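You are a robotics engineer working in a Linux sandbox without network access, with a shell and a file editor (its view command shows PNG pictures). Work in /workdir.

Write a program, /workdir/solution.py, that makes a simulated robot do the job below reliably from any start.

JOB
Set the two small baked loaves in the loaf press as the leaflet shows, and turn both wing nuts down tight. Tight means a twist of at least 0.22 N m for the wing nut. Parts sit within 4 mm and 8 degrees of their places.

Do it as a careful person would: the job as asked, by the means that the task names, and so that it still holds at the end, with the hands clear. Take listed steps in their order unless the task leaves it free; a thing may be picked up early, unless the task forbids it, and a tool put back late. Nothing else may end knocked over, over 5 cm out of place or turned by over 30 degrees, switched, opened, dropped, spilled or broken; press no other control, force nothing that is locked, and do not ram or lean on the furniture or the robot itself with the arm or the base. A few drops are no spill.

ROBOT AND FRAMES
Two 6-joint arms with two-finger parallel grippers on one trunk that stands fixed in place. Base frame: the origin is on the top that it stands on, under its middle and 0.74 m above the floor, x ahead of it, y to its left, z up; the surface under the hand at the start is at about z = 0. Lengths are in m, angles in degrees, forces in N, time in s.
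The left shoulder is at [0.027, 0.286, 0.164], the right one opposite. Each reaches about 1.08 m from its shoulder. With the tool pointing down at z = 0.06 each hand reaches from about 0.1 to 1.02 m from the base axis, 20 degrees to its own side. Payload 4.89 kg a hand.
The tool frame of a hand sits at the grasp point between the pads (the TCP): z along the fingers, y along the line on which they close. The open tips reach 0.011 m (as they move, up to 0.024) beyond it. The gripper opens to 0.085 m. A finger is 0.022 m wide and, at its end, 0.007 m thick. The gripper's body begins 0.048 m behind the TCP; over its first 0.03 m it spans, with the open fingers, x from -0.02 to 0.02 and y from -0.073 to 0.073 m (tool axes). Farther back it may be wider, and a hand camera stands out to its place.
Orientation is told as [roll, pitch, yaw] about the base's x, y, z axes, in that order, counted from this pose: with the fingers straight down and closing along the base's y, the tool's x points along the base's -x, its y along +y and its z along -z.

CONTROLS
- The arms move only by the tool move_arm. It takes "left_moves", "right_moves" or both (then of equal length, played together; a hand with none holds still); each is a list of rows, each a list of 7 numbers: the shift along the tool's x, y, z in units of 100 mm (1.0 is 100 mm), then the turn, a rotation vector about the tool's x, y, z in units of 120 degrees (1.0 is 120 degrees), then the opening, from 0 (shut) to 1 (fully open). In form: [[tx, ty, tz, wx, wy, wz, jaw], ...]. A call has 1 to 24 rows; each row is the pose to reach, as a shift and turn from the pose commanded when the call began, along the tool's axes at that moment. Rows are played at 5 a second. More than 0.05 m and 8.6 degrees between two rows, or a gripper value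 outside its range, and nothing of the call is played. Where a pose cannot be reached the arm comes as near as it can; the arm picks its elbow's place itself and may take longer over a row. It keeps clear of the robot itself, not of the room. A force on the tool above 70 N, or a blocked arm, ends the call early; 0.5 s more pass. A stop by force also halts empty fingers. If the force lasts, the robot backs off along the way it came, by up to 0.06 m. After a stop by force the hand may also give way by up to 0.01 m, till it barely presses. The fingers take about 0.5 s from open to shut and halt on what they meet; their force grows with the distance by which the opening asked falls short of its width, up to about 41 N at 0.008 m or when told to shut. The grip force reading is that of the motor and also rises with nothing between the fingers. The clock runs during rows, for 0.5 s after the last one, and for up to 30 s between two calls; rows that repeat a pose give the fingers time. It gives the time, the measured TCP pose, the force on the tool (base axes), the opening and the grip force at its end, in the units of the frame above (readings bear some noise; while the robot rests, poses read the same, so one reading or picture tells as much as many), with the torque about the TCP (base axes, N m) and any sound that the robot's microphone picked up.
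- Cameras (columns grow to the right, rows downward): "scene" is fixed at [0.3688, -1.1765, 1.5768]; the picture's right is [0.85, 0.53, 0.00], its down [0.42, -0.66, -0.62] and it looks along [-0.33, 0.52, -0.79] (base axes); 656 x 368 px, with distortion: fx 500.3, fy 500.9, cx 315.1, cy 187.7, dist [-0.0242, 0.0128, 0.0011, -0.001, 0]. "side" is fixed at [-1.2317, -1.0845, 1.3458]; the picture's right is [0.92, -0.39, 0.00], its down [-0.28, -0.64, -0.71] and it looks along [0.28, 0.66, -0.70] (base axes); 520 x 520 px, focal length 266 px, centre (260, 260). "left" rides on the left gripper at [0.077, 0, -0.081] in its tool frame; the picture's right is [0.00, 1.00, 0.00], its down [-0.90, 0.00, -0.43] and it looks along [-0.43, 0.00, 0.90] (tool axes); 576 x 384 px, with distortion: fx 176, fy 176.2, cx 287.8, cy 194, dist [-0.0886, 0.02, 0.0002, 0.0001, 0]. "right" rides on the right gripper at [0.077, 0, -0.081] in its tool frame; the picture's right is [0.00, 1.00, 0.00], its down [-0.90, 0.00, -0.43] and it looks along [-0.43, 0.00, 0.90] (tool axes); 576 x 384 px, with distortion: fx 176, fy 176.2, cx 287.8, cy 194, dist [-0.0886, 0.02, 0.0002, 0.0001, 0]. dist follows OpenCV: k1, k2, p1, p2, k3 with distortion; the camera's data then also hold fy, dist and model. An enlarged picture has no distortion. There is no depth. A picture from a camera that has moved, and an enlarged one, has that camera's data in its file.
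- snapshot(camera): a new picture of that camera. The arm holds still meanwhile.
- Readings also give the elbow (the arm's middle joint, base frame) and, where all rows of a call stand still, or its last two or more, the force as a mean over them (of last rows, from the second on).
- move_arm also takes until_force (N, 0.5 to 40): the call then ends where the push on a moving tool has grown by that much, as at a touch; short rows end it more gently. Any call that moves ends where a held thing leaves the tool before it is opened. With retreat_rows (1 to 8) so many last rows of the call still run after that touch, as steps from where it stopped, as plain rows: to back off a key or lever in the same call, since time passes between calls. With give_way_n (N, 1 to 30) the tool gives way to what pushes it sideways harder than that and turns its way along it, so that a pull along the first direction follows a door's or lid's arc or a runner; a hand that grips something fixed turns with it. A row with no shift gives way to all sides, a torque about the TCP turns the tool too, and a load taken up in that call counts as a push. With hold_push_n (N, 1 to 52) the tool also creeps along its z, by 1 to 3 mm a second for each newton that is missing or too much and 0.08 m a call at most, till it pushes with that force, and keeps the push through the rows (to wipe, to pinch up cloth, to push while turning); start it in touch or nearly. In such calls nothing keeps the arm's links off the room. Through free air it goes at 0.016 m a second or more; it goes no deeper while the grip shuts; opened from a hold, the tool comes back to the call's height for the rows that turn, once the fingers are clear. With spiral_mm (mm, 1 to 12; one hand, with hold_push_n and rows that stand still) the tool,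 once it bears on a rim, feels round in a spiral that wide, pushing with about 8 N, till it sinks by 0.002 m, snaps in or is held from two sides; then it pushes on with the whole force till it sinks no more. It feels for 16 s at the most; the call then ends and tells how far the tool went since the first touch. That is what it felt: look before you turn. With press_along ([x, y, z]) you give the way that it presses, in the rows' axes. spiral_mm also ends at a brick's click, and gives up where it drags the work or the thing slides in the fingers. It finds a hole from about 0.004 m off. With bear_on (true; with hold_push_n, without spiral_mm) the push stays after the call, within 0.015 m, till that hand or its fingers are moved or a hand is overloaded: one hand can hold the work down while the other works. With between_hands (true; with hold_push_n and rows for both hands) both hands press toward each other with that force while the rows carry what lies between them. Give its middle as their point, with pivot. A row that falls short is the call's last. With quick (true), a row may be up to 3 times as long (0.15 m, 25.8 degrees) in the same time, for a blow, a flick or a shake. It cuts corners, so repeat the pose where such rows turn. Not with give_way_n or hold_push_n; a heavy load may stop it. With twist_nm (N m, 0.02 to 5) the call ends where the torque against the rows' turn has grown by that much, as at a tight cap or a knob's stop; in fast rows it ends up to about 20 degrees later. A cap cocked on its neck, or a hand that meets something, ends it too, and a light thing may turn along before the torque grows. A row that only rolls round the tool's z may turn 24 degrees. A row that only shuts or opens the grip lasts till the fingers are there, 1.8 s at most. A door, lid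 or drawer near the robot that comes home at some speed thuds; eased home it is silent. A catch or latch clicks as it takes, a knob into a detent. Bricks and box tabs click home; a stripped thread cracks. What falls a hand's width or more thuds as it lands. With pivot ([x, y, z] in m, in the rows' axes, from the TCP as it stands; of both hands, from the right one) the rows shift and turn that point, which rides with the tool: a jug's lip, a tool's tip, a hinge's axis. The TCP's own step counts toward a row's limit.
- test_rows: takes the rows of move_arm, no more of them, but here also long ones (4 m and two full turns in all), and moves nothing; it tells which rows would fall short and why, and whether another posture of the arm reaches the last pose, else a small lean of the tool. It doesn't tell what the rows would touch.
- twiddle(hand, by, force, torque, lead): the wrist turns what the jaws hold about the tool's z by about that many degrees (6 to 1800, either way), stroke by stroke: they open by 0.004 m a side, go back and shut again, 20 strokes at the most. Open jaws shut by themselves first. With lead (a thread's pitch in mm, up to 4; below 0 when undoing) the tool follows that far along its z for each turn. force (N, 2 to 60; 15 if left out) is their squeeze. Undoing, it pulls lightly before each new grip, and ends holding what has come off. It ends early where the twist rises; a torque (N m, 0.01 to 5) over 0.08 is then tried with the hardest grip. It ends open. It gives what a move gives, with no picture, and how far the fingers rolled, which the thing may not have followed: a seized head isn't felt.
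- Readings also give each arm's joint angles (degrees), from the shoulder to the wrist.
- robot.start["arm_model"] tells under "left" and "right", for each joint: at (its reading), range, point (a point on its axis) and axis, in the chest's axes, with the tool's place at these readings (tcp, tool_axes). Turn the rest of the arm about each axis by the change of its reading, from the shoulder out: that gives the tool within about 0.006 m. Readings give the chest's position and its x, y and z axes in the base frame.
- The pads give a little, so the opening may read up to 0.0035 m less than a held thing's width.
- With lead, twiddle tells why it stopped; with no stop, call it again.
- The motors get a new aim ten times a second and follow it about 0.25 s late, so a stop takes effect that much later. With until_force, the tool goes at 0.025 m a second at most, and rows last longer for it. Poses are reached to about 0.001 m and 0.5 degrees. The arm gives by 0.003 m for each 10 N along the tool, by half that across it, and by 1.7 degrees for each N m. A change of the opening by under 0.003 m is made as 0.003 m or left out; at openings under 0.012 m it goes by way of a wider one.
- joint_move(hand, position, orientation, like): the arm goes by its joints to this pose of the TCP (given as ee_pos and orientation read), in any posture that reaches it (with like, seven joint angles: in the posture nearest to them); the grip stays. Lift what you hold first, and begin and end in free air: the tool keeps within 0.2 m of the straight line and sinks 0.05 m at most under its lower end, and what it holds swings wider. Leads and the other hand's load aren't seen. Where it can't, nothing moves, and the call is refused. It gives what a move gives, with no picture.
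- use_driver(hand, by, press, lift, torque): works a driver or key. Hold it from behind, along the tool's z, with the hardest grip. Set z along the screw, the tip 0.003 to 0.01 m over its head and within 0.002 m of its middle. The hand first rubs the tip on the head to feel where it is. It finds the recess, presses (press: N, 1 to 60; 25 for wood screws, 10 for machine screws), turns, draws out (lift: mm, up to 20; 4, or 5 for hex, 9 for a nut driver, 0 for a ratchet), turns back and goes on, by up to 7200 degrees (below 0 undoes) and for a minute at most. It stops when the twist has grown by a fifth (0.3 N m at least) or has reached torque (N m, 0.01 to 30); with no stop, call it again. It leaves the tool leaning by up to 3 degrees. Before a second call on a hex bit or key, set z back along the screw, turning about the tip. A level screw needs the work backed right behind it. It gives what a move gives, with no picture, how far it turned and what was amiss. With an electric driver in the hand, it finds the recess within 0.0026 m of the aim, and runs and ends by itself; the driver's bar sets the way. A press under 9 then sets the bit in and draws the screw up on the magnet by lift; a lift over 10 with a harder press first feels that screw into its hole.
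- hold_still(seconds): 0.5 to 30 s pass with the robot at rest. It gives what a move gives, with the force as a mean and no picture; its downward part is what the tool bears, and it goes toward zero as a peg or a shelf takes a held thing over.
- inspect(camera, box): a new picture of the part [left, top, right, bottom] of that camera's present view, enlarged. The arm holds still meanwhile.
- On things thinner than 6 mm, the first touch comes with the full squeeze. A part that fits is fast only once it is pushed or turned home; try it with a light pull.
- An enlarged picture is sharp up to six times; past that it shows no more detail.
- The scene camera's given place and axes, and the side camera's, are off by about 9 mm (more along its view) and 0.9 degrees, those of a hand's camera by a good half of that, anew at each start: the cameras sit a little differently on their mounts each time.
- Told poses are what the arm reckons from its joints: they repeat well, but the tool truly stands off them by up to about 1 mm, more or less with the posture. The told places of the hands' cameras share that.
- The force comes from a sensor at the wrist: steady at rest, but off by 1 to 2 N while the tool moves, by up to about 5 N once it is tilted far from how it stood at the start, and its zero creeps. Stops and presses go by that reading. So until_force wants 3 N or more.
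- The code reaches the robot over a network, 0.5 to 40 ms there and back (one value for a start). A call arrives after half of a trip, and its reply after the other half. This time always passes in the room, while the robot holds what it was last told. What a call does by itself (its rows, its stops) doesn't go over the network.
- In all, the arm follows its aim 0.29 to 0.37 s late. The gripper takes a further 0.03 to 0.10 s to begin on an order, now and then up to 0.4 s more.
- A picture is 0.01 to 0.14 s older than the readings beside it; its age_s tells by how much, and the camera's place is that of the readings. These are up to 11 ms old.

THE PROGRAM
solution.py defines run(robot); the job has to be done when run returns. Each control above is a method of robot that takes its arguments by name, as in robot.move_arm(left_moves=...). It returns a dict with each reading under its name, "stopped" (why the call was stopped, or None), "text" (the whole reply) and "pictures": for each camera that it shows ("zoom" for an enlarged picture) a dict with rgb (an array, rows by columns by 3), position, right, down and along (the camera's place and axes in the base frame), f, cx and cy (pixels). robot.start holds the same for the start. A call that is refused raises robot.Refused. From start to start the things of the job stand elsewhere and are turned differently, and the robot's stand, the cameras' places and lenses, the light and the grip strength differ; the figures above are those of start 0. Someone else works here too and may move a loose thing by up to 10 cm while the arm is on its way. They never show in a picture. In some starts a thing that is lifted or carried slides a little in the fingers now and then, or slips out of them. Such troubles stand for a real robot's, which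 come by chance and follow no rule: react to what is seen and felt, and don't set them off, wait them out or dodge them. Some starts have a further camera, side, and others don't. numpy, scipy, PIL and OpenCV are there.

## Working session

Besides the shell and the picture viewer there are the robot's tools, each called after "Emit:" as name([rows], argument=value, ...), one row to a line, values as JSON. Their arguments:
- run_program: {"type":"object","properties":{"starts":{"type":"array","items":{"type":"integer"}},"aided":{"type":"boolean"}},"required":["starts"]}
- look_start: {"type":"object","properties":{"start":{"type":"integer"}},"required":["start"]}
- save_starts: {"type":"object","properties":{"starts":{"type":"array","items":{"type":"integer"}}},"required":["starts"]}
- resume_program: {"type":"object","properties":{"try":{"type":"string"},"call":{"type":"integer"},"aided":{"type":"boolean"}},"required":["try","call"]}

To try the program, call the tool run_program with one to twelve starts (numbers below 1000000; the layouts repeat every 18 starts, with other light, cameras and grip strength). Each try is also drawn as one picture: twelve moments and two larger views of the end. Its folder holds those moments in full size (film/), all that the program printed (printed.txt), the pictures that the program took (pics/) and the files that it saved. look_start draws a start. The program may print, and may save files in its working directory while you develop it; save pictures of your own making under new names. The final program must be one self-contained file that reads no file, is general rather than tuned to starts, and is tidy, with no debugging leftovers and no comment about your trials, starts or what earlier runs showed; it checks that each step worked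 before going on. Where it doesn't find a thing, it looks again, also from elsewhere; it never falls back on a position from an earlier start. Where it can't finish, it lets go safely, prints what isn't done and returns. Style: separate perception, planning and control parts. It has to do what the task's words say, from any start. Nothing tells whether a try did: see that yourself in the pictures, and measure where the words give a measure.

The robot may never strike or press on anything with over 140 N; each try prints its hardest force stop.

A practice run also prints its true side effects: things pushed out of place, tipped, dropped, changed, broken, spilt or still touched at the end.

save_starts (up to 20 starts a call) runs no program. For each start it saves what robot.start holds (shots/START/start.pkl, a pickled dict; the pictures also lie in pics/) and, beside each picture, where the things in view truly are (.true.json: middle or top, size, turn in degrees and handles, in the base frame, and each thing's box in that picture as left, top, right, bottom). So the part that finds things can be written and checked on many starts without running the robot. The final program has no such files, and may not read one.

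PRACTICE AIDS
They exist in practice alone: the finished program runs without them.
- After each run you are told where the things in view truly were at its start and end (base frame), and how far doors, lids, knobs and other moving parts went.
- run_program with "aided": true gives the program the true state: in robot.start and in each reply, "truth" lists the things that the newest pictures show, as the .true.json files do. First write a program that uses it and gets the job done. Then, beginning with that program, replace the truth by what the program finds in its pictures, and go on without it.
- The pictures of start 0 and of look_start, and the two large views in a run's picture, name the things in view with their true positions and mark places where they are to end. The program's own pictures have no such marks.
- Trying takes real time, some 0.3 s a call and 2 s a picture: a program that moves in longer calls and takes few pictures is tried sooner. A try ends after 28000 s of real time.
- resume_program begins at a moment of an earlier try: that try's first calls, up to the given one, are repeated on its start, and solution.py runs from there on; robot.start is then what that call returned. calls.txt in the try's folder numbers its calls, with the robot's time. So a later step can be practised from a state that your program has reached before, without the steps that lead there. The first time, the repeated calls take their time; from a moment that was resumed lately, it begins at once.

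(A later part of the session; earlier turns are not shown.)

Emit:
run_program(starts=[91,108,109,111,116,120,121,123,124], aided=true)

```text
start 91: the program ran to its end; ended at 280 s after 225 calls; force stops 0; side effects: none; picture: runs/032_start91/film.png
truly, at the start (base frame, m): press base middle [0.218, 0.041, 0.078], turned -178.0 degrees; press bar middle [0.397, 0.045, 0.019], turned -90.0 degrees; press mould middle [0.49, 0.323, 0.039], turned -78.0 degrees; small baked loaf middle [0.373, -0.275, 0.032], turned -38.0 degrees; pressing plate middle [0.473, -0.11, 0.027], turned -90.0 degrees; wooden spacer middle [0.309, 0.405, 0.015], turned -107.0 degrees; black washer middle [0.47, 0.185, 0.022], turned -90.0 degrees; press mould middle [0.382, 0.362, 0.039], turned 86.0 degrees; small baked loaf middle [0.182, -0.109, 0.02], turned 94.0 degrees; pressing plate middle [0.492, -0.262, 0.027], turned 144.0 degrees; wooden spacer middle [0.193, 0.347, 0.015], turned 116.0 degrees; black washer middle [0.47, 0.13, 0.022], turned -90.0 degrees; wing nut middle [0.334, -0.165, 0.021], turned 89.0 degrees; wing nut middle [0.378, -0.175, 0.021], turned 34.0 degrees; loaf press leaflet middle [0.625, 0.045, 0.133], turned -90.0 degrees; green board middle [0.365, 0.045, 0.013], turned -90.0 degrees
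truly, at the end (base frame, m): press base middle [0.268, 0.106, 0.08], turned -104.0 degrees; press bar middle [0.397, 0.045, 0.019], turned -90.0 degrees; press mould middle [0.49, 0.323, 0.039], turned -78.0 degrees; small baked loaf middle [0.373, -0.275, 0.032], turned -38.0 degrees; pressing plate middle [0.473, -0.11, 0.027], turned -90.0 degrees; wooden spacer middle [0.309, 0.405, 0.015], turned -107.0 degrees; black washer middle [0.47, 0.185, 0.022], turned -90.0 degrees; press mould middle [0.382, 0.362, 0.039], turned 86.0 degrees; small baked loaf middle [0.182, -0.109, 0.02], turned 94.0 degrees; pressing plate middle [0.492, -0.262, 0.027], turned 144.0 degrees; wooden spacer middle [0.193, 0.347, 0.015], turned 116.0 degrees; black washer middle [0.47, 0.13, 0.022], turned -90.0 degrees; wing nut middle [0.334, -0.162, 0.02], turned 89.0 degrees; wing nut middle [0.38, -0.173, 0.02], turned 34.0 degrees
Setback: the grip is too weak to lift a base.
The loaves are in the press, and both wing nuts are tight.

start 108: the program ran to its end; ended at 207 s after 167 calls; force stops 0; side effects: none; picture: runs/032_start108/film.png
truly, at the start (base frame, m): press base middle [0.202, 0.012, 0.078], turned -99.0 degrees; press bar middle [0.397, 0.045, 0.019], turned -90.0 degrees; press mould middle [0.463, 0.392, 0.038], turned -85.0 degrees; small baked loaf middle [0.38, -0.195, 0.032], turned -87.0 degrees; pressing plate middle [0.461, -0.141, 0.027], turned -105.0 degrees; wooden spacer middle [0.215, 0.211, 0.027], turned 89.0 degrees; black washer middle [0.47, 0.185, 0.022], turned -90.0 degrees; press mould middle [0.401, 0.278, 0.039], turned 159.0 degrees; small baked loaf middle [0.272, -0.256, 0.032], turned 41.0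 degrees; pressing plate middle [0.441, -0.301, 0.025], turned -53.0 degrees; wooden spacer middle [0.237, 0.354, 0.027], turned 123.0 degrees; black washer middle [0.47, 0.13, 0.022], turned -90.0 degrees; wing nut middle [0.47, 0.065, 0.023], turned -90.0 degrees; wing nut middle [0.439, 0.044, 0.02], turned -88.0 degrees; loaf press leaflet middle [0.626, 0.037, 0.133], turned -90.0 degrees; green board middle [0.365, 0.045, 0.013], turned -90.0 degrees
truly, at the end (base frame, m): press base middle [0.243, 0.008, 0.08], turned -86.0 degrees; press bar middle [0.397, 0.045, 0.019], turned -90.0 degrees; press mould middle [0.463, 0.392, 0.038], turned -85.0 degrees; small baked loaf middle [0.38, -0.195, 0.032], turned -87.0 degrees; pressing plate middle [0.461, -0.141, 0.027], turned -105.0 degrees; wooden spacer middle [0.215, 0.211, 0.027], turned 89.0 degrees; black washer middle [0.47, 0.185, 0.022], turned -90.0 degrees; press mould middle [0.401, 0.278, 0.039], turned 159.0 degrees; small baked loaf middle [0.272, -0.256, 0.032], turned 41.0 degrees; pressing plate middle [0.441, -0.301, 0.025], turned -53.0 degrees; wooden spacer middle [0.237, 0.354, 0.027], turned 123.0 degrees; black washer middle [0.47, 0.13, 0.022], turned -90.0 degrees; wing nut middle [0.47, 0.065, 0.023], turned -90.0 degrees; wing nut middle [0.439, 0.044, 0.02], turned -88.0 degrees
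Setback: the grip is too weak to lift a base.
The loaves are in the press, and both wing nuts are tight.

start 109: the program ran to its end; ended at 278 s after 225 calls; force stops 0; side effects: none; picture: runs/032_start109/film.png
truly, at the start (base frame, m): press base middle [0.218, 0.041, 0.078], turned -178.0 degrees; press bar middle [0.397, 0.045, 0.019], turned -90.0 degrees; press mould middle [0.49, 0.323, 0.039], turned -78.0 degrees; small baked loaf middle [0.373, -0.275, 0.032], turned -38.0 degrees; pressing plate middle [0.473, -0.11, 0.027], turned -90.0 degrees; wooden spacer middle [0.309, 0.405, 0.015], turned -107.0 degrees; black washer middle [0.47, 0.185, 0.022], turned -90.0 degrees; press mould middle [0.382, 0.362, 0.039], turned 86.0 degrees; small baked loaf middle [0.182, -0.109, 0.02], turned 94.0 degrees; pressing plate middle [0.492, -0.262, 0.027], turned 144.0 degrees; wooden spacer middle [0.193, 0.347, 0.015], turned 116.0 degrees; black washer middle [0.47, 0.13, 0.022], turned -90.0 degrees; wing nut middle [0.334, -0.165, 0.021], turned 89.0 degrees; wing nut middle [0.378, -0.175, 0.021], turned 34.0 degrees; loaf press leaflet middle [0.625, 0.045, 0.133], turned -90.0 degrees; green board middle [0.365, 0.045, 0.013], turned -90.0 degrees
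truly, at the end (base frame, m): press base middle [0.267, 0.107, 0.08], turned -104.0 degrees; press bar middle [0.397, 0.045, 0.019], turned -90.0 degrees; press mould middle [0.49, 0.323, 0.039], turned -78.0 degrees; small baked loaf middle [0.373, -0.275, 0.032], turned -38.0 degrees; pressing plate middle [0.473, -0.11, 0.027], turned -90.0 degrees; wooden spacer middle [0.309, 0.405, 0.015], turned -107.0 degrees; black washer middle [0.47, 0.185, 0.022], turned -90.0 degrees; press mould middle [0.382, 0.362, 0.039], turned 86.0 degrees; small baked loaf middle [0.182, -0.109, 0.02], turned 94.0 degrees; pressing plate middle [0.492, -0.262, 0.027], turned 144.0 degrees; wooden spacer middle [0.193, 0.347, 0.015], turned 116.0 degrees; black washer middle [0.47, 0.13, 0.022], turned -90.0 degrees; wing nut middle [0.334, -0.162, 0.02], turned 89.0 degrees; wing nut middle [0.38, -0.173, 0.02], turned 35.0 degrees
Setback: the grip is too weak to lift a base.
The loaves are in the press, and both wing nuts are tight.

start 111: the program ran to its end; ended at 215 s after 169 calls; force stops 0; side effects: none; picture: runs/032_start111/film.png
truly, at the start (base frame, m): press base middle [0.192, 0.018, 0.077], turned -80.0 degrees; press bar middle [0.397, 0.045, 0.019], turned -90.0 degrees; press mould middle [0.477, 0.372, 0.039], turned -2.0 degrees; small baked loaf middle [0.38, -0.195, 0.032], turned -87.0 degrees; pressing plate middle [0.473, -0.11, 0.027], turned -90.0 degrees; wooden spacer middle [0.192, 0.235, 0.015], turned -66.0 degrees; black washer middle [0.47, 0.185, 0.022], turned -90.0 degrees; press mould middle [0.425, 0.281, 0.039], turned 15.0 degrees; small baked loaf middle [0.198, -0.184, 0.029], turned -158.0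 degrees; pressing plate middle [0.453, -0.309, 0.024], turned -117.0 degrees; wooden spacer middle [0.18, 0.354, 0.015], turned -85.0 degrees; black washer middle [0.47, 0.13, 0.022], turned -90.0 degrees; wing nut middle [0.449, 0.063, 0.021], turned 104.0 degrees; wing nut middle [0.493, -0.038, 0.021], turned 137.0 degrees; loaf press leaflet middle [0.625, 0.045, 0.133], turned -90.0 degrees; green board middle [0.365, 0.045, 0.013], turned -90.0 degrees
truly, at the end (base frame, m): press base middle [0.24, 0.037, 0.08], turned -97.0 degrees; press bar middle [0.397, 0.045, 0.019], turned -90.0 degrees; press mould middle [0.477, 0.372, 0.039], turned -2.0 degrees; small baked loaf middle [0.38, -0.195, 0.032], turned -87.0 degrees; pressing plate middle [0.473, -0.11, 0.027], turned -90.0 degrees; wooden spacer middle [0.192, 0.235, 0.015], turned -66.0 degrees; black washer middle [0.47, 0.185, 0.022], turned -90.0 degrees; press mould middle [0.425, 0.281, 0.039], turned 15.0 degrees; small baked loaf middle [0.198, -0.184, 0.029], turned -158.0 degrees; pressing plate middle [0.453, -0.309, 0.024], turned -117.0 degrees; wooden spacer middle [0.18, 0.354, 0.015], turned -85.0 degrees; black washer middle [0.47, 0.13, 0.022], turned -90.0 degrees; wing nut middle [0.448, 0.065, 0.02], turned 104.0 degrees; wing nut middle [0.491, -0.036, 0.02], turned 137.0 degrees
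Setback: the grip is too weak to lift a base.
The loaves are in the press, and both wing nuts are tight.

start 116: the program ran to its end; ended at 253 s after 220 calls; force stops 0; side effects: none; picture: runs/032_start116/film.png
truly, at the start (base frame, m): press base middle [0.187, -0.057, 0.077], turned -113.0 degrees; press bar middle [0.397, -0.055, 0.019], turned -90.0 degrees; press mould middle [0.483, 0.228, 0.039], turned 91.0 degrees; small baked loaf middle [0.38, -0.295, 0.032], turned -87.0 degrees; pressing plate middle [0.473, -0.21, 0.027], turned -90.0 degrees; wooden spacer middle [0.177, 0.294, 0.015], turned 53.0 degrees; black washer middle [0.47, 0.085, 0.022], turned -90.0 degrees; press mould middle [0.37, 0.19, 0.039], turned -88.0 degrees; small baked loaf middle [0.25, -0.368, 0.032], turned 66.0 degrees; pressing plate middle [0.497, -0.363, 0.027], turned 52.0 degrees; wooden spacer middle [0.242, 0.209, 0.027], turned 123.0 degrees; black washer middle [0.47, 0.03, 0.022], turned -90.0 degrees; wing nut middle [0.47, -0.035, 0.023], turned -90.0 degrees; wing nut middle [0.473, -0.093, 0.021], turned 83.0 degrees; loaf press leaflet middle [0.625, -0.055, 0.133], turned -90.0 degrees; green board middle [0.365, -0.055, 0.013], turned -90.0 degrees
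truly, at the end (base frame, m): press base middle [0.247, -0.069, 0.08], turned -89.0 degrees; press bar middle [0.397, -0.055, 0.019], turned -90.0 degrees; press mould middle [0.483, 0.228, 0.039], turned 91.0 degrees; small baked loaf middle [0.38, -0.295, 0.032], turned -87.0 degrees; pressing plate middle [0.473, -0.21, 0.027], turned -90.0 degrees; wooden spacer middle [0.177, 0.294, 0.015], turned 53.0 degrees; black washer middle [0.47, 0.085, 0.022], turned -90.0 degrees; press mould middle [0.37, 0.19, 0.039], turned -88.0 degrees; small baked loaf middle [0.25, -0.368, 0.032], turned 66.0 degrees; pressing plate middle [0.497, -0.363, 0.027], turned 52.0 degrees; wooden spacer middle [0.242, 0.209, 0.027], turned 123.0 degrees; black washer middle [0.47, 0.03, 0.022], turned -90.0 degrees; wing nut middle [0.47, -0.035, 0.023], turned -90.0 degrees; wing nut middle [0.473, -0.091, 0.02], turned 83.0 degrees
Setback: the left camera's views do not agree.
Setback: the grip is too weak to lift a base.
The loaves are in the press, and both wing nuts are tight.

start 120: the program ran to its end; ended at 264 s after 204 calls; force stops 0; side effects: none; picture: runs/032_start120/film.png
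truly, at the start (base frame, m): press base middle [0.192, -0.024, 0.078], turned 75.0 degrees; press bar middle [0.397, 0.045, 0.019], turned -90.0 degrees; press mould middle [0.494, 0.353, 0.039], turned -128.0 degrees; small baked loaf middle [0.416, -0.207, 0.032], turned -179.0 degrees; pressing plate middle [0.473, -0.11, 0.027], turned -90.0 degrees; wooden spacer middle [0.225, 0.335, 0.027], turned -25.0 degrees; black washer middle [0.47, 0.185, 0.022], turned -90.0 degrees; press mould middle [0.362, 0.272, 0.039], turned -55.0 degrees; small baked loaf middle [0.291, -0.282, 0.032], turned -67.0 degrees; pressing plate middle [0.531, -0.259, 0.024], turned -177.0 degrees; wooden spacer middle [0.249, 0.188, 0.027], turned 133.0 degrees; black washer middle [0.47, 0.13, 0.022], turned -90.0 degrees; wing nut middle [0.489, 0.083, 0.021], turned 8.0 degrees; wing nut middle [0.492, 0.025, 0.021], turned 49.0 degrees; loaf press leaflet middle [0.625, 0.045, 0.133], turned -90.0 degrees; green board middle [0.365, 0.045, 0.013], turned -90.0 degrees
truly, at the end (base frame, m): press base middle [0.252, -0.037, 0.079], turned 91.0 degrees; press bar middle [0.421, 0.053, 0.019], turned -87.0 degrees; press mould middle [0.499, 0.367, 0.039], turned -125.0 degrees; small baked loaf middle [0.455, -0.197, 0.032], turned -175.0 degrees; pressing plate middle [0.506, -0.097, 0.027], turned -87.0 degrees; wooden spacer middle [0.232, 0.332, 0.027], turned -22.0 degrees; black washer middle [0.486, 0.198, 0.022], turned -87.0 degrees; press mould middle [0.373, 0.278, 0.039], turned -52.0 degrees; small baked loaf middle [0.335, -0.279, 0.032], turned -64.0 degrees; pressing plate middle [0.578, -0.241, 0.023], turned -177.0 degrees; wooden spacer middle [0.265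, 0.187, 0.027], turned 136.0 degrees; black washer middle [0.489, 0.142, 0.022], turned -87.0 degrees; wing nut middle [0.508, 0.096, 0.02], turned 11.0 degrees; wing nut middle [0.515, 0.037, 0.02], turned 52.0 degrees
Setback: the grip is too weak to lift a base.
The loaves are in the press, and both wing nuts are tight.

start 121: the program ran to its end; ended at 247 s after 198 calls; force stops 0; side effects: none; picture: runs/032_start121/film.png
truly, at the start (base frame, m): press base middle [0.182, 0.025, 0.077], turned -62.0 degrees; press bar middle [0.397, 0.045, 0.019], turned -90.0 degrees; press mould middle [0.478, 0.398, 0.036], turned -8.0 degrees; small baked loaf middle [0.379, -0.215, 0.032], turned -49.0 degrees; pressing plate middle [0.473, -0.11, 0.027], turned -90.0 degrees; wooden spacer middle [0.232, 0.222, 0.027], turned 140.0 degrees; black washer middle [0.47, 0.185, 0.022], turned -90.0 degrees; press mould middle [0.37, 0.29, 0.039], turned -88.0 degrees; small baked loaf middle [0.248, -0.21, 0.032], turned -34.0 degrees; pressing plate middle [0.473, -0.225, 0.027], turned -90.0 degrees; wooden spacer middle [0.171, 0.302, 0.015], turned 97.0 degrees; black washer middle [0.47, 0.13, 0.022], turned -90.0 degrees; wing nut middle [0.35, 0.216, 0.02], turned -2.0 degrees; wing nut middle [0.471, 0.064, 0.02], turned 91.0 degrees; loaf press leaflet middle [0.625, 0.045, 0.133], turned -90.0 degrees
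truly, at the end (base frame, m): press base middle [0.25, 0.042, 0.08], turned -90.0 degrees; press bar middle [0.397, 0.045, 0.019], turned -90.0 degrees; press mould middle [0.478, 0.399, 0.036], turned -8.0 degrees; small baked loaf middle [0.379, -0.215, 0.032], turned -49.0 degrees; pressing plate middle [0.473, -0.11, 0.027], turned -90.0 degrees; wooden spacer middle [0.232, 0.222, 0.027], turned 140.0 degrees; black washer middle [0.47, 0.185, 0.022], turned -90.0 degrees; press mould middle [0.37, 0.29, 0.039], turned -88.0 degrees; small baked loaf middle [0.248, -0.21, 0.032], turned -34.0 degrees; pressing plate middle [0.473, -0.225, 0.027], turned -90.0 degrees; wooden spacer middle [0.171, 0.302, 0.015], turned 97.0 degrees; black washer middle [0.47, 0.13, 0.022], turned -90.0 degrees; wing nut middle [0.253, 0.35, 0.023], turned -27.0 degrees; wing nut middle [0.471, 0.064, 0.02], turned 91.0 degrees
Setback: the grip is too weak to lift a base.
The loaves are in the press, and both wing nuts are tight.

start 123: the program ran to its end; ended at 337 s after 268 calls; force stops 0; side effects: none; picture: runs/032_start123/film.png
truly, at the start (base frame, m): press base middle [0.181, 0.026, 0.076], turned -70.0 degrees; press bar middle [0.397, 0.045, 0.019], turned -90.0 degrees; press mould middle [0.403, 0.4, 0.036], turned 173.0 degrees; small baked loaf middle [0.385, -0.275, 0.032], turned 71.0 degrees; pressing plate middle [0.396, -0.151, 0.027], turned -8.0 degrees; wooden spacer middle [0.184, 0.364, 0.015], turned -94.0 degrees; black washer middle [0.47, 0.185, 0.022], turned -90.0 degrees; press mould middle [0.436, 0.28, 0.039], turned -150.0 degrees; small baked loaf middle [0.193, -0.227, 0.029], turned 32.0 degrees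; pressing plate middle [0.555, -0.279, 0.015], turned 81.0 degrees; wooden spacer middle [0.28, 0.252, 0.027], turned -142.0 degrees; black washer middle [0.47, 0.13, 0.022], turned -90.0 degrees; wing nut middle [0.327, 0.02, 0.021], turned -178.0 degrees; wing nut middle [0.348, 0.127, 0.021], turned 86.0 degrees; loaf press leaflet middle [0.626, 0.065, 0.133], turned -90.0 degrees; green board middle [0.365, 0.045, 0.013], turned -90.0 degrees
truly, at the end (base frame, m): press base middle [0.243, 0.035, 0.08], turned -95.0 degrees; press bar middle [0.397, 0.045, 0.019], turned -90.0 degrees; press mould middle [0.403, 0.4, 0.036], turned 173.0 degrees; small baked loaf middle [0.385, -0.275, 0.032], turned 71.0 degrees; pressing plate middle [0.396, -0.151, 0.027], turned -8.0 degrees; wooden spacer middle [0.184, 0.364, 0.015], turned -94.0 degrees; black washer middle [0.47, 0.185, 0.022], turned -90.0 degrees; press mould middle [0.436, 0.28, 0.039], turned -150.0 degrees; small baked loaf middle [0.193, -0.227, 0.029], turned 32.0 degrees; pressing plate middle [0.555, -0.279, 0.015], turned 81.0 degrees; wooden spacer middle [0.28, 0.252, 0.027], turned -142.0 degrees; black washer middle [0.47, 0.13, 0.022], turned -90.0 degrees; wing nut middle [0.339, -0.008, 0.023], turned 89.0 degrees; wing nut middle [0.341, 0.168, 0.023], turned -179.0 degrees
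Setback: a wing nut is not between the fingers.
Setback: the grip is too weak to lift a base.
The loaves are in the press, and both wing nuts are tight.

start 124: the program ran to its end; ended at 273 s after 210 calls; force stops 0; side effects: none; picture: runs/032_start124/film.png
truly, at the start (base frame, m): press base middle [0.225, 0.046, 0.08], turned -114.0 degrees; press bar middle [0.397, 0.045, 0.019], turned -90.0 degrees; press mould middle [0.487, 0.347, 0.039], turned -88.0 degrees; small baked loaf middle [0.38, -0.195, 0.032], turned -87.0 degrees; pressing plate middle [0.473, -0.11, 0.027], turned -90.0 degrees; wooden spacer middle [0.221, 0.275, 0.027], turned 52.0 degrees; black washer middle [0.47, 0.185, 0.022], turned -90.0 degrees; press mould middle [0.361, 0.359, 0.039], turned -165.0 degrees; small baked loaf middle [0.223, -0.234, 0.032], turned -55.0 degrees; pressing plate middle [0.545, -0.296, 0.021], turned 45.0 degrees; wooden spacer middle [0.194, 0.366, 0.015], turned 22.0 degrees; black washer middle [0.47, 0.13, 0.022], turned -90.0 degrees; wing nut middle [0.479, 0.078, 0.021], turned 83.0 degrees; wing nut middle [0.47, -0.011, 0.023], turned -90.0 degrees; loaf press leaflet middle [0.625, 0.045, 0.133], turned -90.0 degrees; green board middle [0.365, 0.045, 0.013], turned -90.0 degrees
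truly, at the end (base frame, m): press base middle [0.265, 0.033, 0.08], turned -96.0 degrees; press bar middle [0.397, 0.045, 0.019], turned -90.0 degrees; press mould middle [0.487, 0.347, 0.039], turned -88.0 degrees; small baked loaf middle [0.38, -0.195, 0.032], turned -87.0 degrees; pressing plate middle [0.473, -0.11, 0.027], turned -90.0 degrees; wooden spacer middle [0.221, 0.275, 0.027], turned 52.0 degrees; black washer middle [0.47, 0.185, 0.022], turned -90.0 degrees; press mould middle [0.361, 0.359, 0.039], turned -165.0 degrees; small baked loaf middle [0.223, -0.234, 0.032], turned -55.0 degrees; pressing plate middle [0.545, -0.296, 0.021], turned 46.0 degrees; wooden spacer middle [0.194, 0.366, 0.015], turned 22.0 degrees; black washer middle [0.47, 0.13, 0.022], turned -90.0 degrees; wing nut middle [0.478, 0.075, 0.02], turned 83.0 degrees; wing nut middle [0.47, -0.011, 0.023], turned -90.0 degrees
Setback: the grip is too weak to lift a base.
The loaves are in the press, and both wing nuts are tight.
```

```bash
cd /workdir && for s in 120 91 108 111 116 121 123 124; do echo "== $s"; sed -n '/PICK DRAG/,$p' runs/032_start$s/notes.txt | grep -v "fit _\|fit refit" | cut -c1-190 | head -24; done
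```

```text
== 120
  125 #97 PICK DRAG right [192.4 -22.8  79.5] -105 -> [245.9 -28.1  11.4] -88 cost 0.1 tilt 8
  136 #103   feel False left [0.  0.3 0.1] dF [0.2 1.  0.8]
  145 #110   held gap 15.1 N 33.6 F [-0.9  3.   1.1]
  148 #111   play None F [ 1.1  0.6 -1.2] tq [-0.1  0.   0. ] gap 14.8
  149 #112   feel True left [ 1.3  0.  21.4] dF [1.4 0.6 0.4]
  153 #115   dragged [245.9 -28.1  79.9] err[53.9 -4.1  1.9] yaw17.3 tilt0.0/8
  153 #115 SEARCH base [245.9 -28.1  79.9]
  162 #131   fit misses bar 0.08 seen1.00 d [-2.1  1.5 -0.1  0.   0.1  0.4] err[-25.5  -6.   -0.1] yaw-2.6 tilt0.8/0
  162 #131   fit misses plate 0.23 seen1.00 d [-6.3 -1.8 -0.5  4.9  9.2 -4.3] err[-49.8 -20.7  -0.6] yaw-2.0 tilt23.8/13
  162 #131   fit misses plate 0.07 seen0.99 d [  0.2  -1.2  -0.    0.1   0.1 -11.2] err[-31.9 -13.6  -0.6] yaw-14.1 tilt0.1/0
  162 #131   fit misses loaf 0.14 seen1.00 d [-0.4 -2.8 -0.   0.  -0.  -4.4] err[-43.3  -6.2  -0.7] yaw-8.5 tilt0.2/0
  162 #131   fit misses loaf 0.21 seen1.00 d [-1.7  3.6 -0.1 -0.  -0.   5.3] err[-39.8  -5.4  -1.5] yaw1.4 tilt0.6/0
  162 #131   fit misses spacer 0.18 seen1.00 d [-6.9  1.5 -0.1 -0.   0.1 -0. ] err[-22.2   3.6   0. ] yaw0.0 tilt0.1/0
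  162 #131   fit misses washer 0.24 seen1.00 d [ 3.   4.9  0.  -0.   0.1 -0. ] err[-12.6  -6.9   0.1] yaw0.0 tilt0.1/0
  162 #131   fit misses washer 0.13 seen1.00 d [-0.3  0.8 -0.   0.  -0.   0. ] err[-18.8 -10.   -0.2] yaw0.0 tilt0.1/0
  162 #131   fit misses wing nut 0.18 seen1.00 d [ 4.6  1.7  0.  -0.7 -1.1  3.7] err[-17.4  -9.2   0.8] yaw0.2 tilt88.7/90
  162 #131   fit misses wing nut 0.19 seen0.90 d [ 2.4  1.1  0.1 -0.6 16.2 -4. ] err[-16.6 -11.8   0.2] yaw-6.8 tilt90.6/90
  162 #131   GONE bar [397.6  45.4  19. ]
  162 #131   GONE plate [ 532.3 -258.4   23.8]
  162 #131   GONE plate [ 473.9 -109.4   26.4]
  162 #131   GONE loaf [ 292.1 -282.4   31.3]
  162 #131   GONE loaf [ 416.9 -206.    30.5]
  162 #131   GONE spacer [249.7 189.   27.1]
  162 #131   GONE washer [470.3 186.2  22. ]
== 91
  136 #100 PICK DRAG left [218.4  40.3  79.3] 2 -> [195.2 145.3  11.4] 42 cost 0.1 tilt 1
  150 #106   feel False left [ 0.  -0.1  0.3] dF [ 0.1 -0.2  0.4]
  162 #113   held gap 14.7 N 18.0 F [-1.7  0.8 -8.4]
  167 #114   play None F [-1.6 -1.4 -9. ] tq [-0.1  0.1 -0. ] gap 14.7
  168 #115   feel True left [ 0.3  0.6 17.5] dF [1.7 0.5 2.2]
  172 #118   dragged [195.2 145.3  79.9] err[-22.8 104.3   1.9] yaw40.3 tilt0.0/1
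  172 #118 SEARCH base [195.2 145.3  79.9]
  183 #134   fit misses bar 0.90 seen0.99 d [ 0.6 -0.7 -0.8 -0.1 -0.2 -0.2] err[ 0.8 -0.5 -0.7] yaw-0.3 tilt0.5/0
  183 #134   fit misses mould 0.66 seen1.00 d [ 0.  -1.1 -0.  -0.3  0.   0.7] err[ 1.4 -0.2 -0.2] yaw0.3 tilt0.3/0
  183 #134   fit misses plate 0.50 seen0.93 d [ 0.5 -1.6 -0.6  0.6 -0.1  0.6] err[ 0.6 -1.7 -1.1] yaw0.7 tilt0.7/0
  183 #134   fit misses loaf 0.68 seen0.99 d [-1.8  2.8 -1.6 10.2  2.2 -1.4] err[ 0.2 -0.5 -0.5] yaw0.1 tilt4.5/0
  183 #134   fit misses spacer 0.79 seen1.00 d [ 0.1  0.1 -0.   0.2  0.1  0. ] err[ 1.3  0.7 -0. ] yaw0.0 tilt0.3/0
  183 #134   fit misses spacer 0.86 seen1.00 d [-0.1 -0.3  0.   0.   0.  -0. ] err[ 0.9  0.5 -0.1] yaw0.0 tilt0.1/0
  183 #134   fit misses washer 0.63 seen1.00 d [ 0.7 -0.9 -0.1 -0.   0.  -0. ] err[ 1.3 -0.6 -0.1] yaw0.0 tilt0.1/0
  183 #134   fit misses washer 0.64 seen1.00 d [ 1.  -1.  -0.2  0.   0.  -0. ] err[ 1.3 -0.7 -0.6] yaw0.0 tilt0.0/0
  183 #134   EXAMINE [200.8 146.5  78.7] err[ 0.8 -0.5  0.7] yaw-0.2 tilt4.5/4
  200 #158   fit misses bar 0.83 seen0.87 d [ 0.2 -0.4 -0.7  0.2 -0.2  0. ] err[ 0.4 -0.2 -0.6] yaw-0.1 tilt0.6/0
  200 #158   found [200.6 146.7  78.4] err[ 0.6 -0.3  0.4] yaw-0.2 tilt4.6/4
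  200 #159 PICK DRAG left [200.6 146.7  78.4] -136 -> [271.5 107.3  11.4] -106 cost 0.4 tilt 22
  220 #165   feel False left [-0.2 -0.   0.3] dF [ 0.   0.6 -0.2]
  227 #172   held gap 15.2 N 20.1 F [ 1.3  3.  -9.1]
  231 #173   play None F [ 0.1  2.  -7.9] tq [-0.1 -0.1  0. ] gap 14.7
  234 #174   feel True left [-0.3 -1.   4. ] dF [-0.9 -4.   1.6]
  238 #177   dragged [271.5 107.3  79.9] err[ 71.5 -39.7   1.9] yaw30.4 tilt0.0/4
== 108
  144 #103 PICK DRAG right [201.9  11.5  78.4] -99 -> [243.7   9.8  11.4] -87 cost 0.2 tilt 10
  153 #109   feel False left [ 0.1 -0.3  0.3] dF [0.1 0.  0.1]
  161 #116   held gap 14.9 N 33.2 F [-0.2  2.4 -9.2]
  163 #117   play None F [-0.9 -2.5 -6.9] tq [-0.  -0.2  0.1] gap 14.9
  166 #118   feel True left [ 0.7 -0.2  3.5] dF [ 0.9  3.9 -1.1]
  170 #121   dragged [243.7   9.8  79.9] err[41.7 -2.2  1.9] yaw11.7 tilt0.0/10
  170 #121 SEARCH base [243.7   9.8  79.9]
  179 #137   fit misses bar 0.90 seen1.00 d [ 0.2  0.1 -0.5 -0.1 -0.2  0.1] err[ 0.3 -0.2 -0.7] yaw-0.0 tilt0.5/0
  179 #137   fit misses mould 0.62 seen0.61 d [-1.  -0.2 -0.3  0.3  0.2  0.8] err[-0.5 -0.9 -0.8] yaw1.0 tilt0.9/0
  179 #137   fit misses plate 0.56 seen0.87 d [ 1.3 -0.6 -0.4  0.   0.1 -0.5] err[ 1.2 -1.1 -1.1] yaw-0.5 tilt0.2/0
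  179 #137   fit misses loaf 0.75 seen1.00 d [ 1.2 -1.8 -0.2 -0.1  0.1 -0.5] err[ 0.9 -2.1 -1.4] yaw-1.0 tilt0.2/0
  179 #137   fit misses loaf 0.78 seen1.00 d [ 1.3 -1.2 -0.4  0.4  0.   2.3] err[ 1.3 -1.5 -1.5] yaw1.8 tilt0.5/0
  179 #137   fit misses spacer 0.86 seen1.00 d [-0.8 -0.8 -0.1  0.   0.   0. ] err[-0.1 -0.6 -0.1] yaw0.0 tilt0.1/0
  179 #137   fit misses washer 0.59 seen1.00 d [-0.6 -0.6 -0.2 -0.   0.  -0. ] err[-0.3 -0.3 -0.2] yaw0.0 tilt0.1/0
  179 #137   fit misses washer 0.61 seen1.00 d [ 0.1  0.1 -0.2 -0.   0.   0. ] err[ 0.2 -0.2 -1.1] yaw0.0 tilt0.0/0
  179 #137   fit misses wing nut 0.57 seen1.00 d [ 0.3  0.2 -0.3 -1.8 -1.2 -0.4] err[ 0.8 -0.3 -0.4] yaw0.1 tilt91.2/90
  179 #137   fit misses wing nut 0.59 seen1.00 d [ 0.5 -0.1 -0.5  0.   0.1 -0.2] err[ 0.7 -0.4 -1.6] yaw0.3 tilt0.0/0
  179 #137   EXAMINE [242.9   8.1  80.7] err[-0.1  0.1  0.7] yaw0.3 tilt0.2/0
  196 #161   fit misses bar 0.88 seen1.00 d [-0.3  0.1 -0.2 -0.  -0.1  0.1] err[-0.3 -0.2 -0.4] yaw-0.0 tilt0.5/0
  196 #161   fit misses wing nut 0.53 seen1.00 d [-0.3  0.  -0.2 -3.1 -0.8 -1.5] err[ 0.2 -0.3 -0.2] yaw-1.2 tilt90.8/90
  196 #161   found [242.7   8.   80.7] err[-0.3  0.   0.7] yaw0.3 tilt0.0/0
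  196 #161 >>> The loaves are in the press, and both wing nuts are tight.
  207 #168 END real 457
== 111
  132 #100 PICK DRAG left [190.8  17.7  77.9] 100 -> [242.1  35.3  11.4] 84 cost 0.1 tilt 10
  145 #106   feel False left [-0.2 -0.1 -0.1] dF [-0.2  0.2  0.2]
  153 #113   held gap 14.7 N 32.5 F [ 0.6 -1.5 -9.1]
  156 #114   play None F [-0.4 -2.6 -9.1] tq [-0.3 -0.2 -0.1] gap 14.7
  158 #115   feel True left [-0.1  0.7  4.6] dF [0.  3.5 2.1]
  162 #118   dragged [242.1  35.3  79.9] err[51.1 17.3  2.9] yaw-15.6 tilt0.0/10
  162 #118 SEARCH base [242.1  35.3  79.9]
  178 #137   fit misses bar 0.92 seen1.00 d [ 0.5 -0.  -0.3  0.  -0.2  0.2] err[ 0.8  0.4 -0.4] yaw0.1 tilt0.5/0
  178 #137   fit misses mould 0.68 seen0.68 d [-0.4 -0.1 -0.3  0.2 -0.1  0. ] err[ 0.4  0.5 -0.3] yaw-0.6 tilt0.1/0
  178 #137   fit misses plate 0.51 seen0.84 d [ 1.  -0.2 -0.5  0.2  0.   1.2] err[ 1.8 -0.2 -1. ] yaw0.9 tilt0.1/0
  178 #137   fit misses loaf 0.74 seen1.00 d [ 1.2 -0.6 -0.4  0.5  0.   2.7] err[ 2.1 -0.5 -1.4] yaw1.9 tilt0.6/0
  178 #137   fit misses loaf 0.70 seen1.00 d [ 0.5 -4.  -1.  -4.9 -0.3  2.7] err[ 0.9 -2.1 -2. ] yaw2.1 tilt18.6/15
  178 #137   fit misses spacer 0.81 seen1.00 d [-0.1 -0.6  0.   0.  -0.2 -0. ] err[ 0.4  0.6 -0.4] yaw0.0 tilt0.4/0
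  178 #137   fit misses washer 0.66 seen1.00 d [-0.3 -0.5 -0.1  0.   0.  -0. ] err[ 0.1  0.3 -0.1] yaw0.0 tilt0.0/0
  178 #137   fit misses washer 0.67 seen1.00 d [ 0.1  0.1 -0.1 -0.   0.  -0. ] err[ 0.6  0.5 -0.6] yaw0.0 tilt0.0/0
  178 #137   fit misses wing nut 0.64 seen1.00 d [ -1.1   1.7  -0.1 -10.3 -11.9   1.3] err[1.3 0.1 0.1] yaw1.1 tilt90.2/90
  178 #137   fit misses wing nut 0.61 seen1.00 d [ -0.1   2.7  -0.2 -16.3  -3.8   1.7] err[ 1.4  0.9 -0.1] yaw0.5 tilt90.5/90
  178 #137   EXAMINE [241.   37.3  80.9] err[1.  0.3 0.9] yaw-0.2 tilt0.1/0
  200 #162   fit misses bar 0.88 seen1.00 d [ 0.3  0.  -0.1  0.  -0.2  0.1] err[ 0.6  0.4 -0.1] yaw0.0 tilt0.5/0
  200 #162   found [240.8  37.2  81. ] err[0.8 0.2 1. ] yaw-0.2 tilt0.1/0
  200 #162 >>> The loaves are in the press, and both wing nuts are tight.
  215 #170 END real 320
== 116
  186 #155 PICK DRAG right [187.2 -57.2  78.4] -113 -> [249.8 -67.9  11.4] -90 cost 0.1 tilt 6
  198 #161   feel False left [ 0.3 -0.2  0.4] dF [ 0.  -0.1  0.3]
  206 #168   held gap 14.7 N 27.9 F [ 0.5  1.7 -8.9]
  210 #169   play None F [-0.4  0.9 -8.1] tq [-0.1 -0.   0. ] gap 14.7
  212 #170   feel True left [ 0.5 -0.7  3.6] dF [ 0.5 -0.8  1.5]
  216 #173   dragged [249.8 -67.9  79.9] err[ 62.8 -10.9   2.9] yaw23.1 tilt0.0/5
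  216 #173 SEARCH base [249.8 -67.9  79.9]
  225 #189   fit misses bar 0.84 seen1.00 d [ 0.6  0.4 -0.6 -0.1 -0.5 -0.2] err[ 0.4  0.1 -0.3] yaw-0.1 tilt0.3/0
  225 #189   fit misses mould 0.52 seen0.62 d [-0.  -0.9 -0.2 -0.4 -0.1  1.4] err[-0.5 -0.9 -0.5] yaw1.5 tilt0.5/0
  225 #189   fit misses plate 0.47 seen0.90 d [ 0.5 -0.7 -0.2 -0.1 -0.1  0.2] err[ 0.7 -0.6 -0.7] yaw0.3 tilt0.2/0
  225 #189   fit misses loaf 0.71 seen1.00 d [ 1.1 -1.1 -0.4  0.5  0.   2.7] err[ 1.4 -1.5 -1.2] yaw1.9 tilt0.5/0
  225 #189   fit misses spacer 0.83 seen1.00 d [ 0.7  0.7 -0.2  0.2 -0.  -0. ] err[-0.1  0.1 -0.3] yaw0.0 tilt0.1/0
  225 #189   fit misses washer 0.55 seen1.00 d [ 0.5  0.2  0.  -0.1  0.  -0. ] err[ 0.3  0.1 -0.3] yaw0.0 tilt0.1/0
  225 #189   fit misses washer 0.54 seen1.00 d [ 0.6  0.3 -0.1 -0.1  0.  -0. ] err[ 0.2  0.  -0.5] yaw0.0 tilt0.1/0
  225 #189   fit misses wing nut 0.53 seen1.00 d [ 0.3 -0.2 -0.3  0.6 -1.1  1.9] err[0.2 0.4 0.1] yaw0.2 tilt89.9/90
  225 #189   fit misses wing nut 0.52 seen1.00 d [ 0.5  0.  -0.4  0.   0.1 -0.2] err[ 0.4 -0.3 -0.6] yaw-0.2 tilt0.0/0
  225 #189   EXAMINE [247.5 -69.   80.7] err[ 0.5 -0.   0.7] yaw0.3 tilt0.3/0
  241 #213   fit misses bar 0.85 seen1.00 d [ 0.4  0.3 -0.9  0.  -0.3 -0.1] err[ 0.2  0.  -0.6] yaw-0.0 tilt0.3/0
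  241 #213   found [247.4 -69.   80.4] err[ 0.4 -0.   0.4] yaw0.3 tilt0.1/0
  241 #213 >>> The loaves are in the press, and both wing nuts are tight.
  253 #221 END real 489
== 121
  165 #129 PICK DRAG left [182.3  23.9  78. ] 118 -> [252.8  40.8  11.4] 91 cost 0.1 tilt 5
  178 #135   feel False left [-0.1  0.6  0.3] dF [0.1 0.2 0.4]
  185 #142   held gap 15.1 N 16.6 F [ 0.6 -2.5 -9.3]
  188 #143   play None F [-0.8 -1.4 -8.4] tq [-0.1 -0.1 -0.1] gap 14.8
  191 #144   feel True left [0.2 0.3 4.7] dF [1.2 1.4 2.2]
  195 #147   dragged [252.8  40.8  79.9] err[70.8 15.8  2.9] yaw-26.6 tilt0.0/5
  195 #147 SEARCH base [252.8  40.8  79.9]
  210 #166   fit misses bar 0.94 seen1.00 d [ 0.4  0.2 -0.2 -0.1 -0.  -0. ] err[ 0.6  0.1 -0.3] yaw-0.0 tilt0.7/0
  210 #166   fit misses mould 0.65 seen0.83 d [ 0.7  0.2 -0.1  0.4 -0.2  0.7] err[ 0.7  0.3 -0.5] yaw0.5 tilt0.2/0
  210 #166   fit misses plate 0.58 seen0.99 d [ 0.8 -0.8 -0.1  0.1  0.   0.7] err[ 1.3 -0.8 -0.7] yaw0.7 tilt0.2/0
  210 #166   fit misses plate 0.62 seen0.79 d [ 0.8 -0.4 -0.1  0.1 -0.   0. ] err[ 1.1 -0.4 -0.8] yaw0.0 tilt0.1/0
  210 #166   fit misses loaf 0.79 seen1.00 d [ 0.7 -0.9 -0.3  0.1  0.2 -0.4] err[ 1.3 -1.1 -1.1] yaw-0.1 tilt0.4/0
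  210 #166   fit misses loaf 0.69 seen1.00 d [ 0.4 -1.3 -0.3  0.   0.2 -1.6] err[ 0.3 -1.4 -1.3] yaw-0.4 tilt0.4/0
  210 #166   fit misses spacer 0.83 seen1.00 d [ 0.3 -0.3 -0.1  0.  -0.  -0. ] err[ 0.2 -0.1 -0.1] yaw0.0 tilt0.1/0
  210 #166   fit misses spacer 0.63 seen1.00 d [-0.3 -0.9 -0.1  0.  -0.2  0.5] err[ 0.1 -0.9  0.8] yaw0.0 tilt89.9/90
  210 #166   fit misses washer 0.71 seen1.00 d [ 0.7 -0.3 -0.1 -0.   0.  -0. ] err[ 0.5 -0.  -0.1] yaw0.0 tilt0.0/0
  210 #166   fit misses washer 0.72 seen1.00 d [ 0.7 -0.2 -0.1 -0.   0.  -0. ] err[ 0.6 -0.  -0.5] yaw0.0 tilt0.0/0
  210 #166   fit misses wing nut 0.65 seen1.00 d [ 0.8  0.4 -0.1 -1.6 -0.  -0.4] err[ 0.7 -0.3 -0.1] yaw-0.8 tilt89.0/90
  210 #166   EXAMINE [250.7  42.2  80.6] err[0.7 0.2 0.6] yaw0.2 tilt0.3/0
  232 #191   fit misses bar 0.92 seen1.00 d [ 0.2  0.2  0.2 -0.  -0.   0. ] err[0.4 0.1 0. ] yaw-0.0 tilt0.7/0
  232 #191   fit misses spacer 0.81 seen1.00 d [ 0.2 -0.3  0.1  0.  -0.  -0. ] err[ 0.1 -0.1  0.1] yaw0.0 tilt0.1/0
  232 #191   found [250.6  42.3  81.1] err[0.6 0.3 1.1] yaw0.2 tilt0.2/0
  232 #191 >>> The loaves are in the press, and both wing nuts are tight.
  247 #199 END real 276
== 123
  253 #199 PICK DRAG left [180.4  25.1  76.9] 109 -> [244.5  33.2  11.4] 86 cost 0.1 tilt 5
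  267 #205   feel False left [ 0.6  0.3 -0.3] dF [ 0.2  0.2 -0.3]
  274 #212   held gap 14.7 N 16.9 F [ 0.1 -3.  -9.4]
  278 #213   play None F [-0.4  2.4 -6.7] tq [ 0.  -0.2 -0.1] gap 15.3
  280 #214   feel True left [ 0.3 -0.   5.1] dF [ 1.4 -2.   1.8]
  284 #217   dragged [244.5  33.2  79.9] err[63.5  7.2  3.9] yaw-23.8 tilt0.0/5
  284 #217 SEARCH base [244.5  33.2  79.9]
  300 #236   fit misses bar 0.88 seen1.00 d [ 0.6  0.8 -0.7 -0.1 -0.5  0.1] err[0.3 0.1 0. ] yaw-0.0 tilt0.3/0
  300 #236   fit misses mould 0.52 seen0.61 d [-0.5  0.8 -0.3 -0.1  0.   0.3] err[ 0.2 -0.  -0.4] yaw0.2 tilt0.5/0
  300 #236   fit misses plate 0.46 seen1.00 d [ 0.8 -0.9 -0.4  0.3  0.1  0. ] err[ 1.2 -1.3 -1.1] yaw0.1 tilt0.5/0
  300 #236   fit misses loaf 0.67 seen1.00 d [ 1.1 -2.9 -0.6  3.6 -3.5  2. ] err[ 0.1 -3.8 -4.1] yaw3.3 tilt16.7/14
  300 #236   fit misses spacer 0.88 seen1.00 d [-0.2  0.3 -0.1  0.1 -0.  -0. ] err[ 0.2  0.1 -0. ] yaw0.0 tilt0.1/0
  300 #236   fit misses washer 0.60 seen1.00 d [-0.2  0.6 -0.  -0.   0.  -0. ] err[-0.1 -0.1 -0.1] yaw0.0 tilt0.1/0
  300 #236   fit misses washer 0.60 seen1.00 d [ 0.1  0.8 -0.   0.  -0.   0. ] err[ 0.1 -0.  -0.2] yaw0.0 tilt0.1/0
  300 #236   fit misses wing nut 0.57 seen1.00 d [ 0.4 -1.   0.   0.   0.  -1.3] err[-0.4 -0.2 -0.7] yaw-0.5 tilt0.0/0
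  300 #236   fit misses wing nut 0.56 seen1.00 d [ 0.2  0.1 -0.1  0.1 -0.1 -0. ] err[ 0.8 -0.4 -0.5] yaw-0.3 tilt0.1/0
  300 #236   EXAMINE [243.   35.   80.9] err[-0.   0.   0.9] yaw-0.5 tilt0.2/0
  322 #261   fit misses bar 0.85 seen1.00 d [ 0.3  0.7 -0.6 -0.  -0.4  0.1] err[ 0.1 -0.   0. ] yaw-0.0 tilt0.3/0
  322 #261   fit misses plate 0.51 seen0.75 d [ 0.1 -0.7 -0.1  0.2  0.   0.1] err[ 0.5 -1.1 -0.7] yaw0.2 tilt0.5/0
  322 #261   fit misses wing nut 0.60 seen1.00 d [ 0.4 -1.   0.3  0.1  0.1 -1.5] err[-0.4 -0.2 -0.4] yaw-0.7 tilt0.1/0
  322 #261   fit misses wing nut 0.58 seen1.00 d [-0.1 -0.  -0.   0.1  0.  -0.2] err[ 0.6 -0.6 -0.4] yaw-0.4 tilt0.1/0
  322 #261   found [242.8  35.   81. ] err[-0.2 -0.   1. ] yaw-0.5 tilt0.1/0
  322 #261 >>> The loaves are in the press, and both wing nuts are tight.
  337 #269 END real 556
== 124
  130 #100 PICK DRAG left [224.8  45.9  81.2] -114 -> [266.8  34.1  11.4] -97 cost 0.2 tilt 0
  142 #106   feel False left [ 0.3 -0.1 -0.1] dF [-0.2  0.1  0. ]
  148 #113   held gap 14.9 N 36.9 F [-0.1  1.2 -8.9]
  151 #114   play None F [-0.2  1.7 -9. ] tq [ 0.2 -0.1  0. ] gap 14.9
  154 #115   feel True left [ 0.5 -1.   4.5] dF [ 0.  -2.6  3.1]
  157 #118   dragged [266.8  34.1  79.9] err[ 41.8 -11.9  -0.1] yaw16.9 tilt0.0/0
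  157 #118 SEARCH base [266.8  34.1  79.9]
  174 #137   fit misses bar 0.84 seen1.00 d [ 0.  -0.2  0.1 -0.1 -0.4  0. ] err[-0.1 -0.3 -0.1] yaw-0.1 tilt0.3/0
  174 #137   fit misses plate 0.47 seen0.91 d [ 0.8 -1.1 -0.1 -0.1 -0.1  0.5] err[ 0.5 -1.3 -0.9] yaw0.3 tilt0.1/0
  174 #137   fit misses loaf 0.57 seen1.00 d [-0.4 -1.6 -0.2  0.   0.1  0.2] err[-1.1 -1.9 -1.1] yaw-0.6 tilt0.3/0
  174 #137   fit misses loaf 0.69 seen1.00 d [ 1.3 -2.5 -0.4  0.5  0.   2.9] err[ 1.3 -2.4 -1.8] yaw2.0 tilt0.6/0
  174 #137   fit misses spacer 0.80 seen1.00 d [-0.2 -0.1  0.1  0.1  0.   0. ] err[-0.2 -0.3  0.1] yaw0.0 tilt0.1/0
  174 #137   fit misses washer 0.56 seen1.00 d [-0.5 -0.8 -0.1 -0.   0.  -0. ] err[-0.6 -0.6 -0.1] yaw0.0 tilt0.1/0
  174 #137   fit misses washer 0.21 seen0.30 d [10.3  1.9  0.   0.   0.   0. ] err[  10.2 -139.4   -0.3] yaw0.0 tilt0.0/0
  174 #137   fit misses wing nut 0.45 seen1.00 d [-1.  -3.  -0.3 15.7 -1.9 -0.9] err[-0.3 -0.6  0.5] yaw-0.9 tilt88.9/90
  174 #137   fit misses wing nut 0.21 seen0.92 d [ 0.5  0.3 -0.  -1.4  4.3  1.8] err[ 1.6 -4.3  8.1] yaw-0.4 tilt28.0/0
  174 #137   GONE washer [470.  185.2  21.9]
  174 #137   GONE washer [469.9 -11.2  21.6]
  174 #137   GONE wing nut [470.2 -15.8  31. ]
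  174 #137   EXAMINE [264.9  32.9  81.1] err[-0.1 -0.1  1.1] yaw-0.3 tilt0.2/0
  223 #162   fit misses bar 0.77 seen1.00 d [-0.2 -0.3  0.  -0.  -0.3  0.1] err[-0.4 -0.5 -0.2] yaw-0.0 tilt0.4/0
  223 #162   fit misses washer 0.06 seen1.00 d [-5.4  0.3 -0.  -0.  -0.   0. ] err[-201.9 -274.3   -8. ] yaw0.0 tilt0.0/0
  223 #162   fit misses washer 0.35 seen1.00 d [ 0.8 -2.1 -1.2 -0.3 -0.8  0.8] err[  -7.4 -145.3   12.6] yaw0.0 tilt51.7/0
  223 #162   GONE washer [ 273.5 -144.7   14. ]
```

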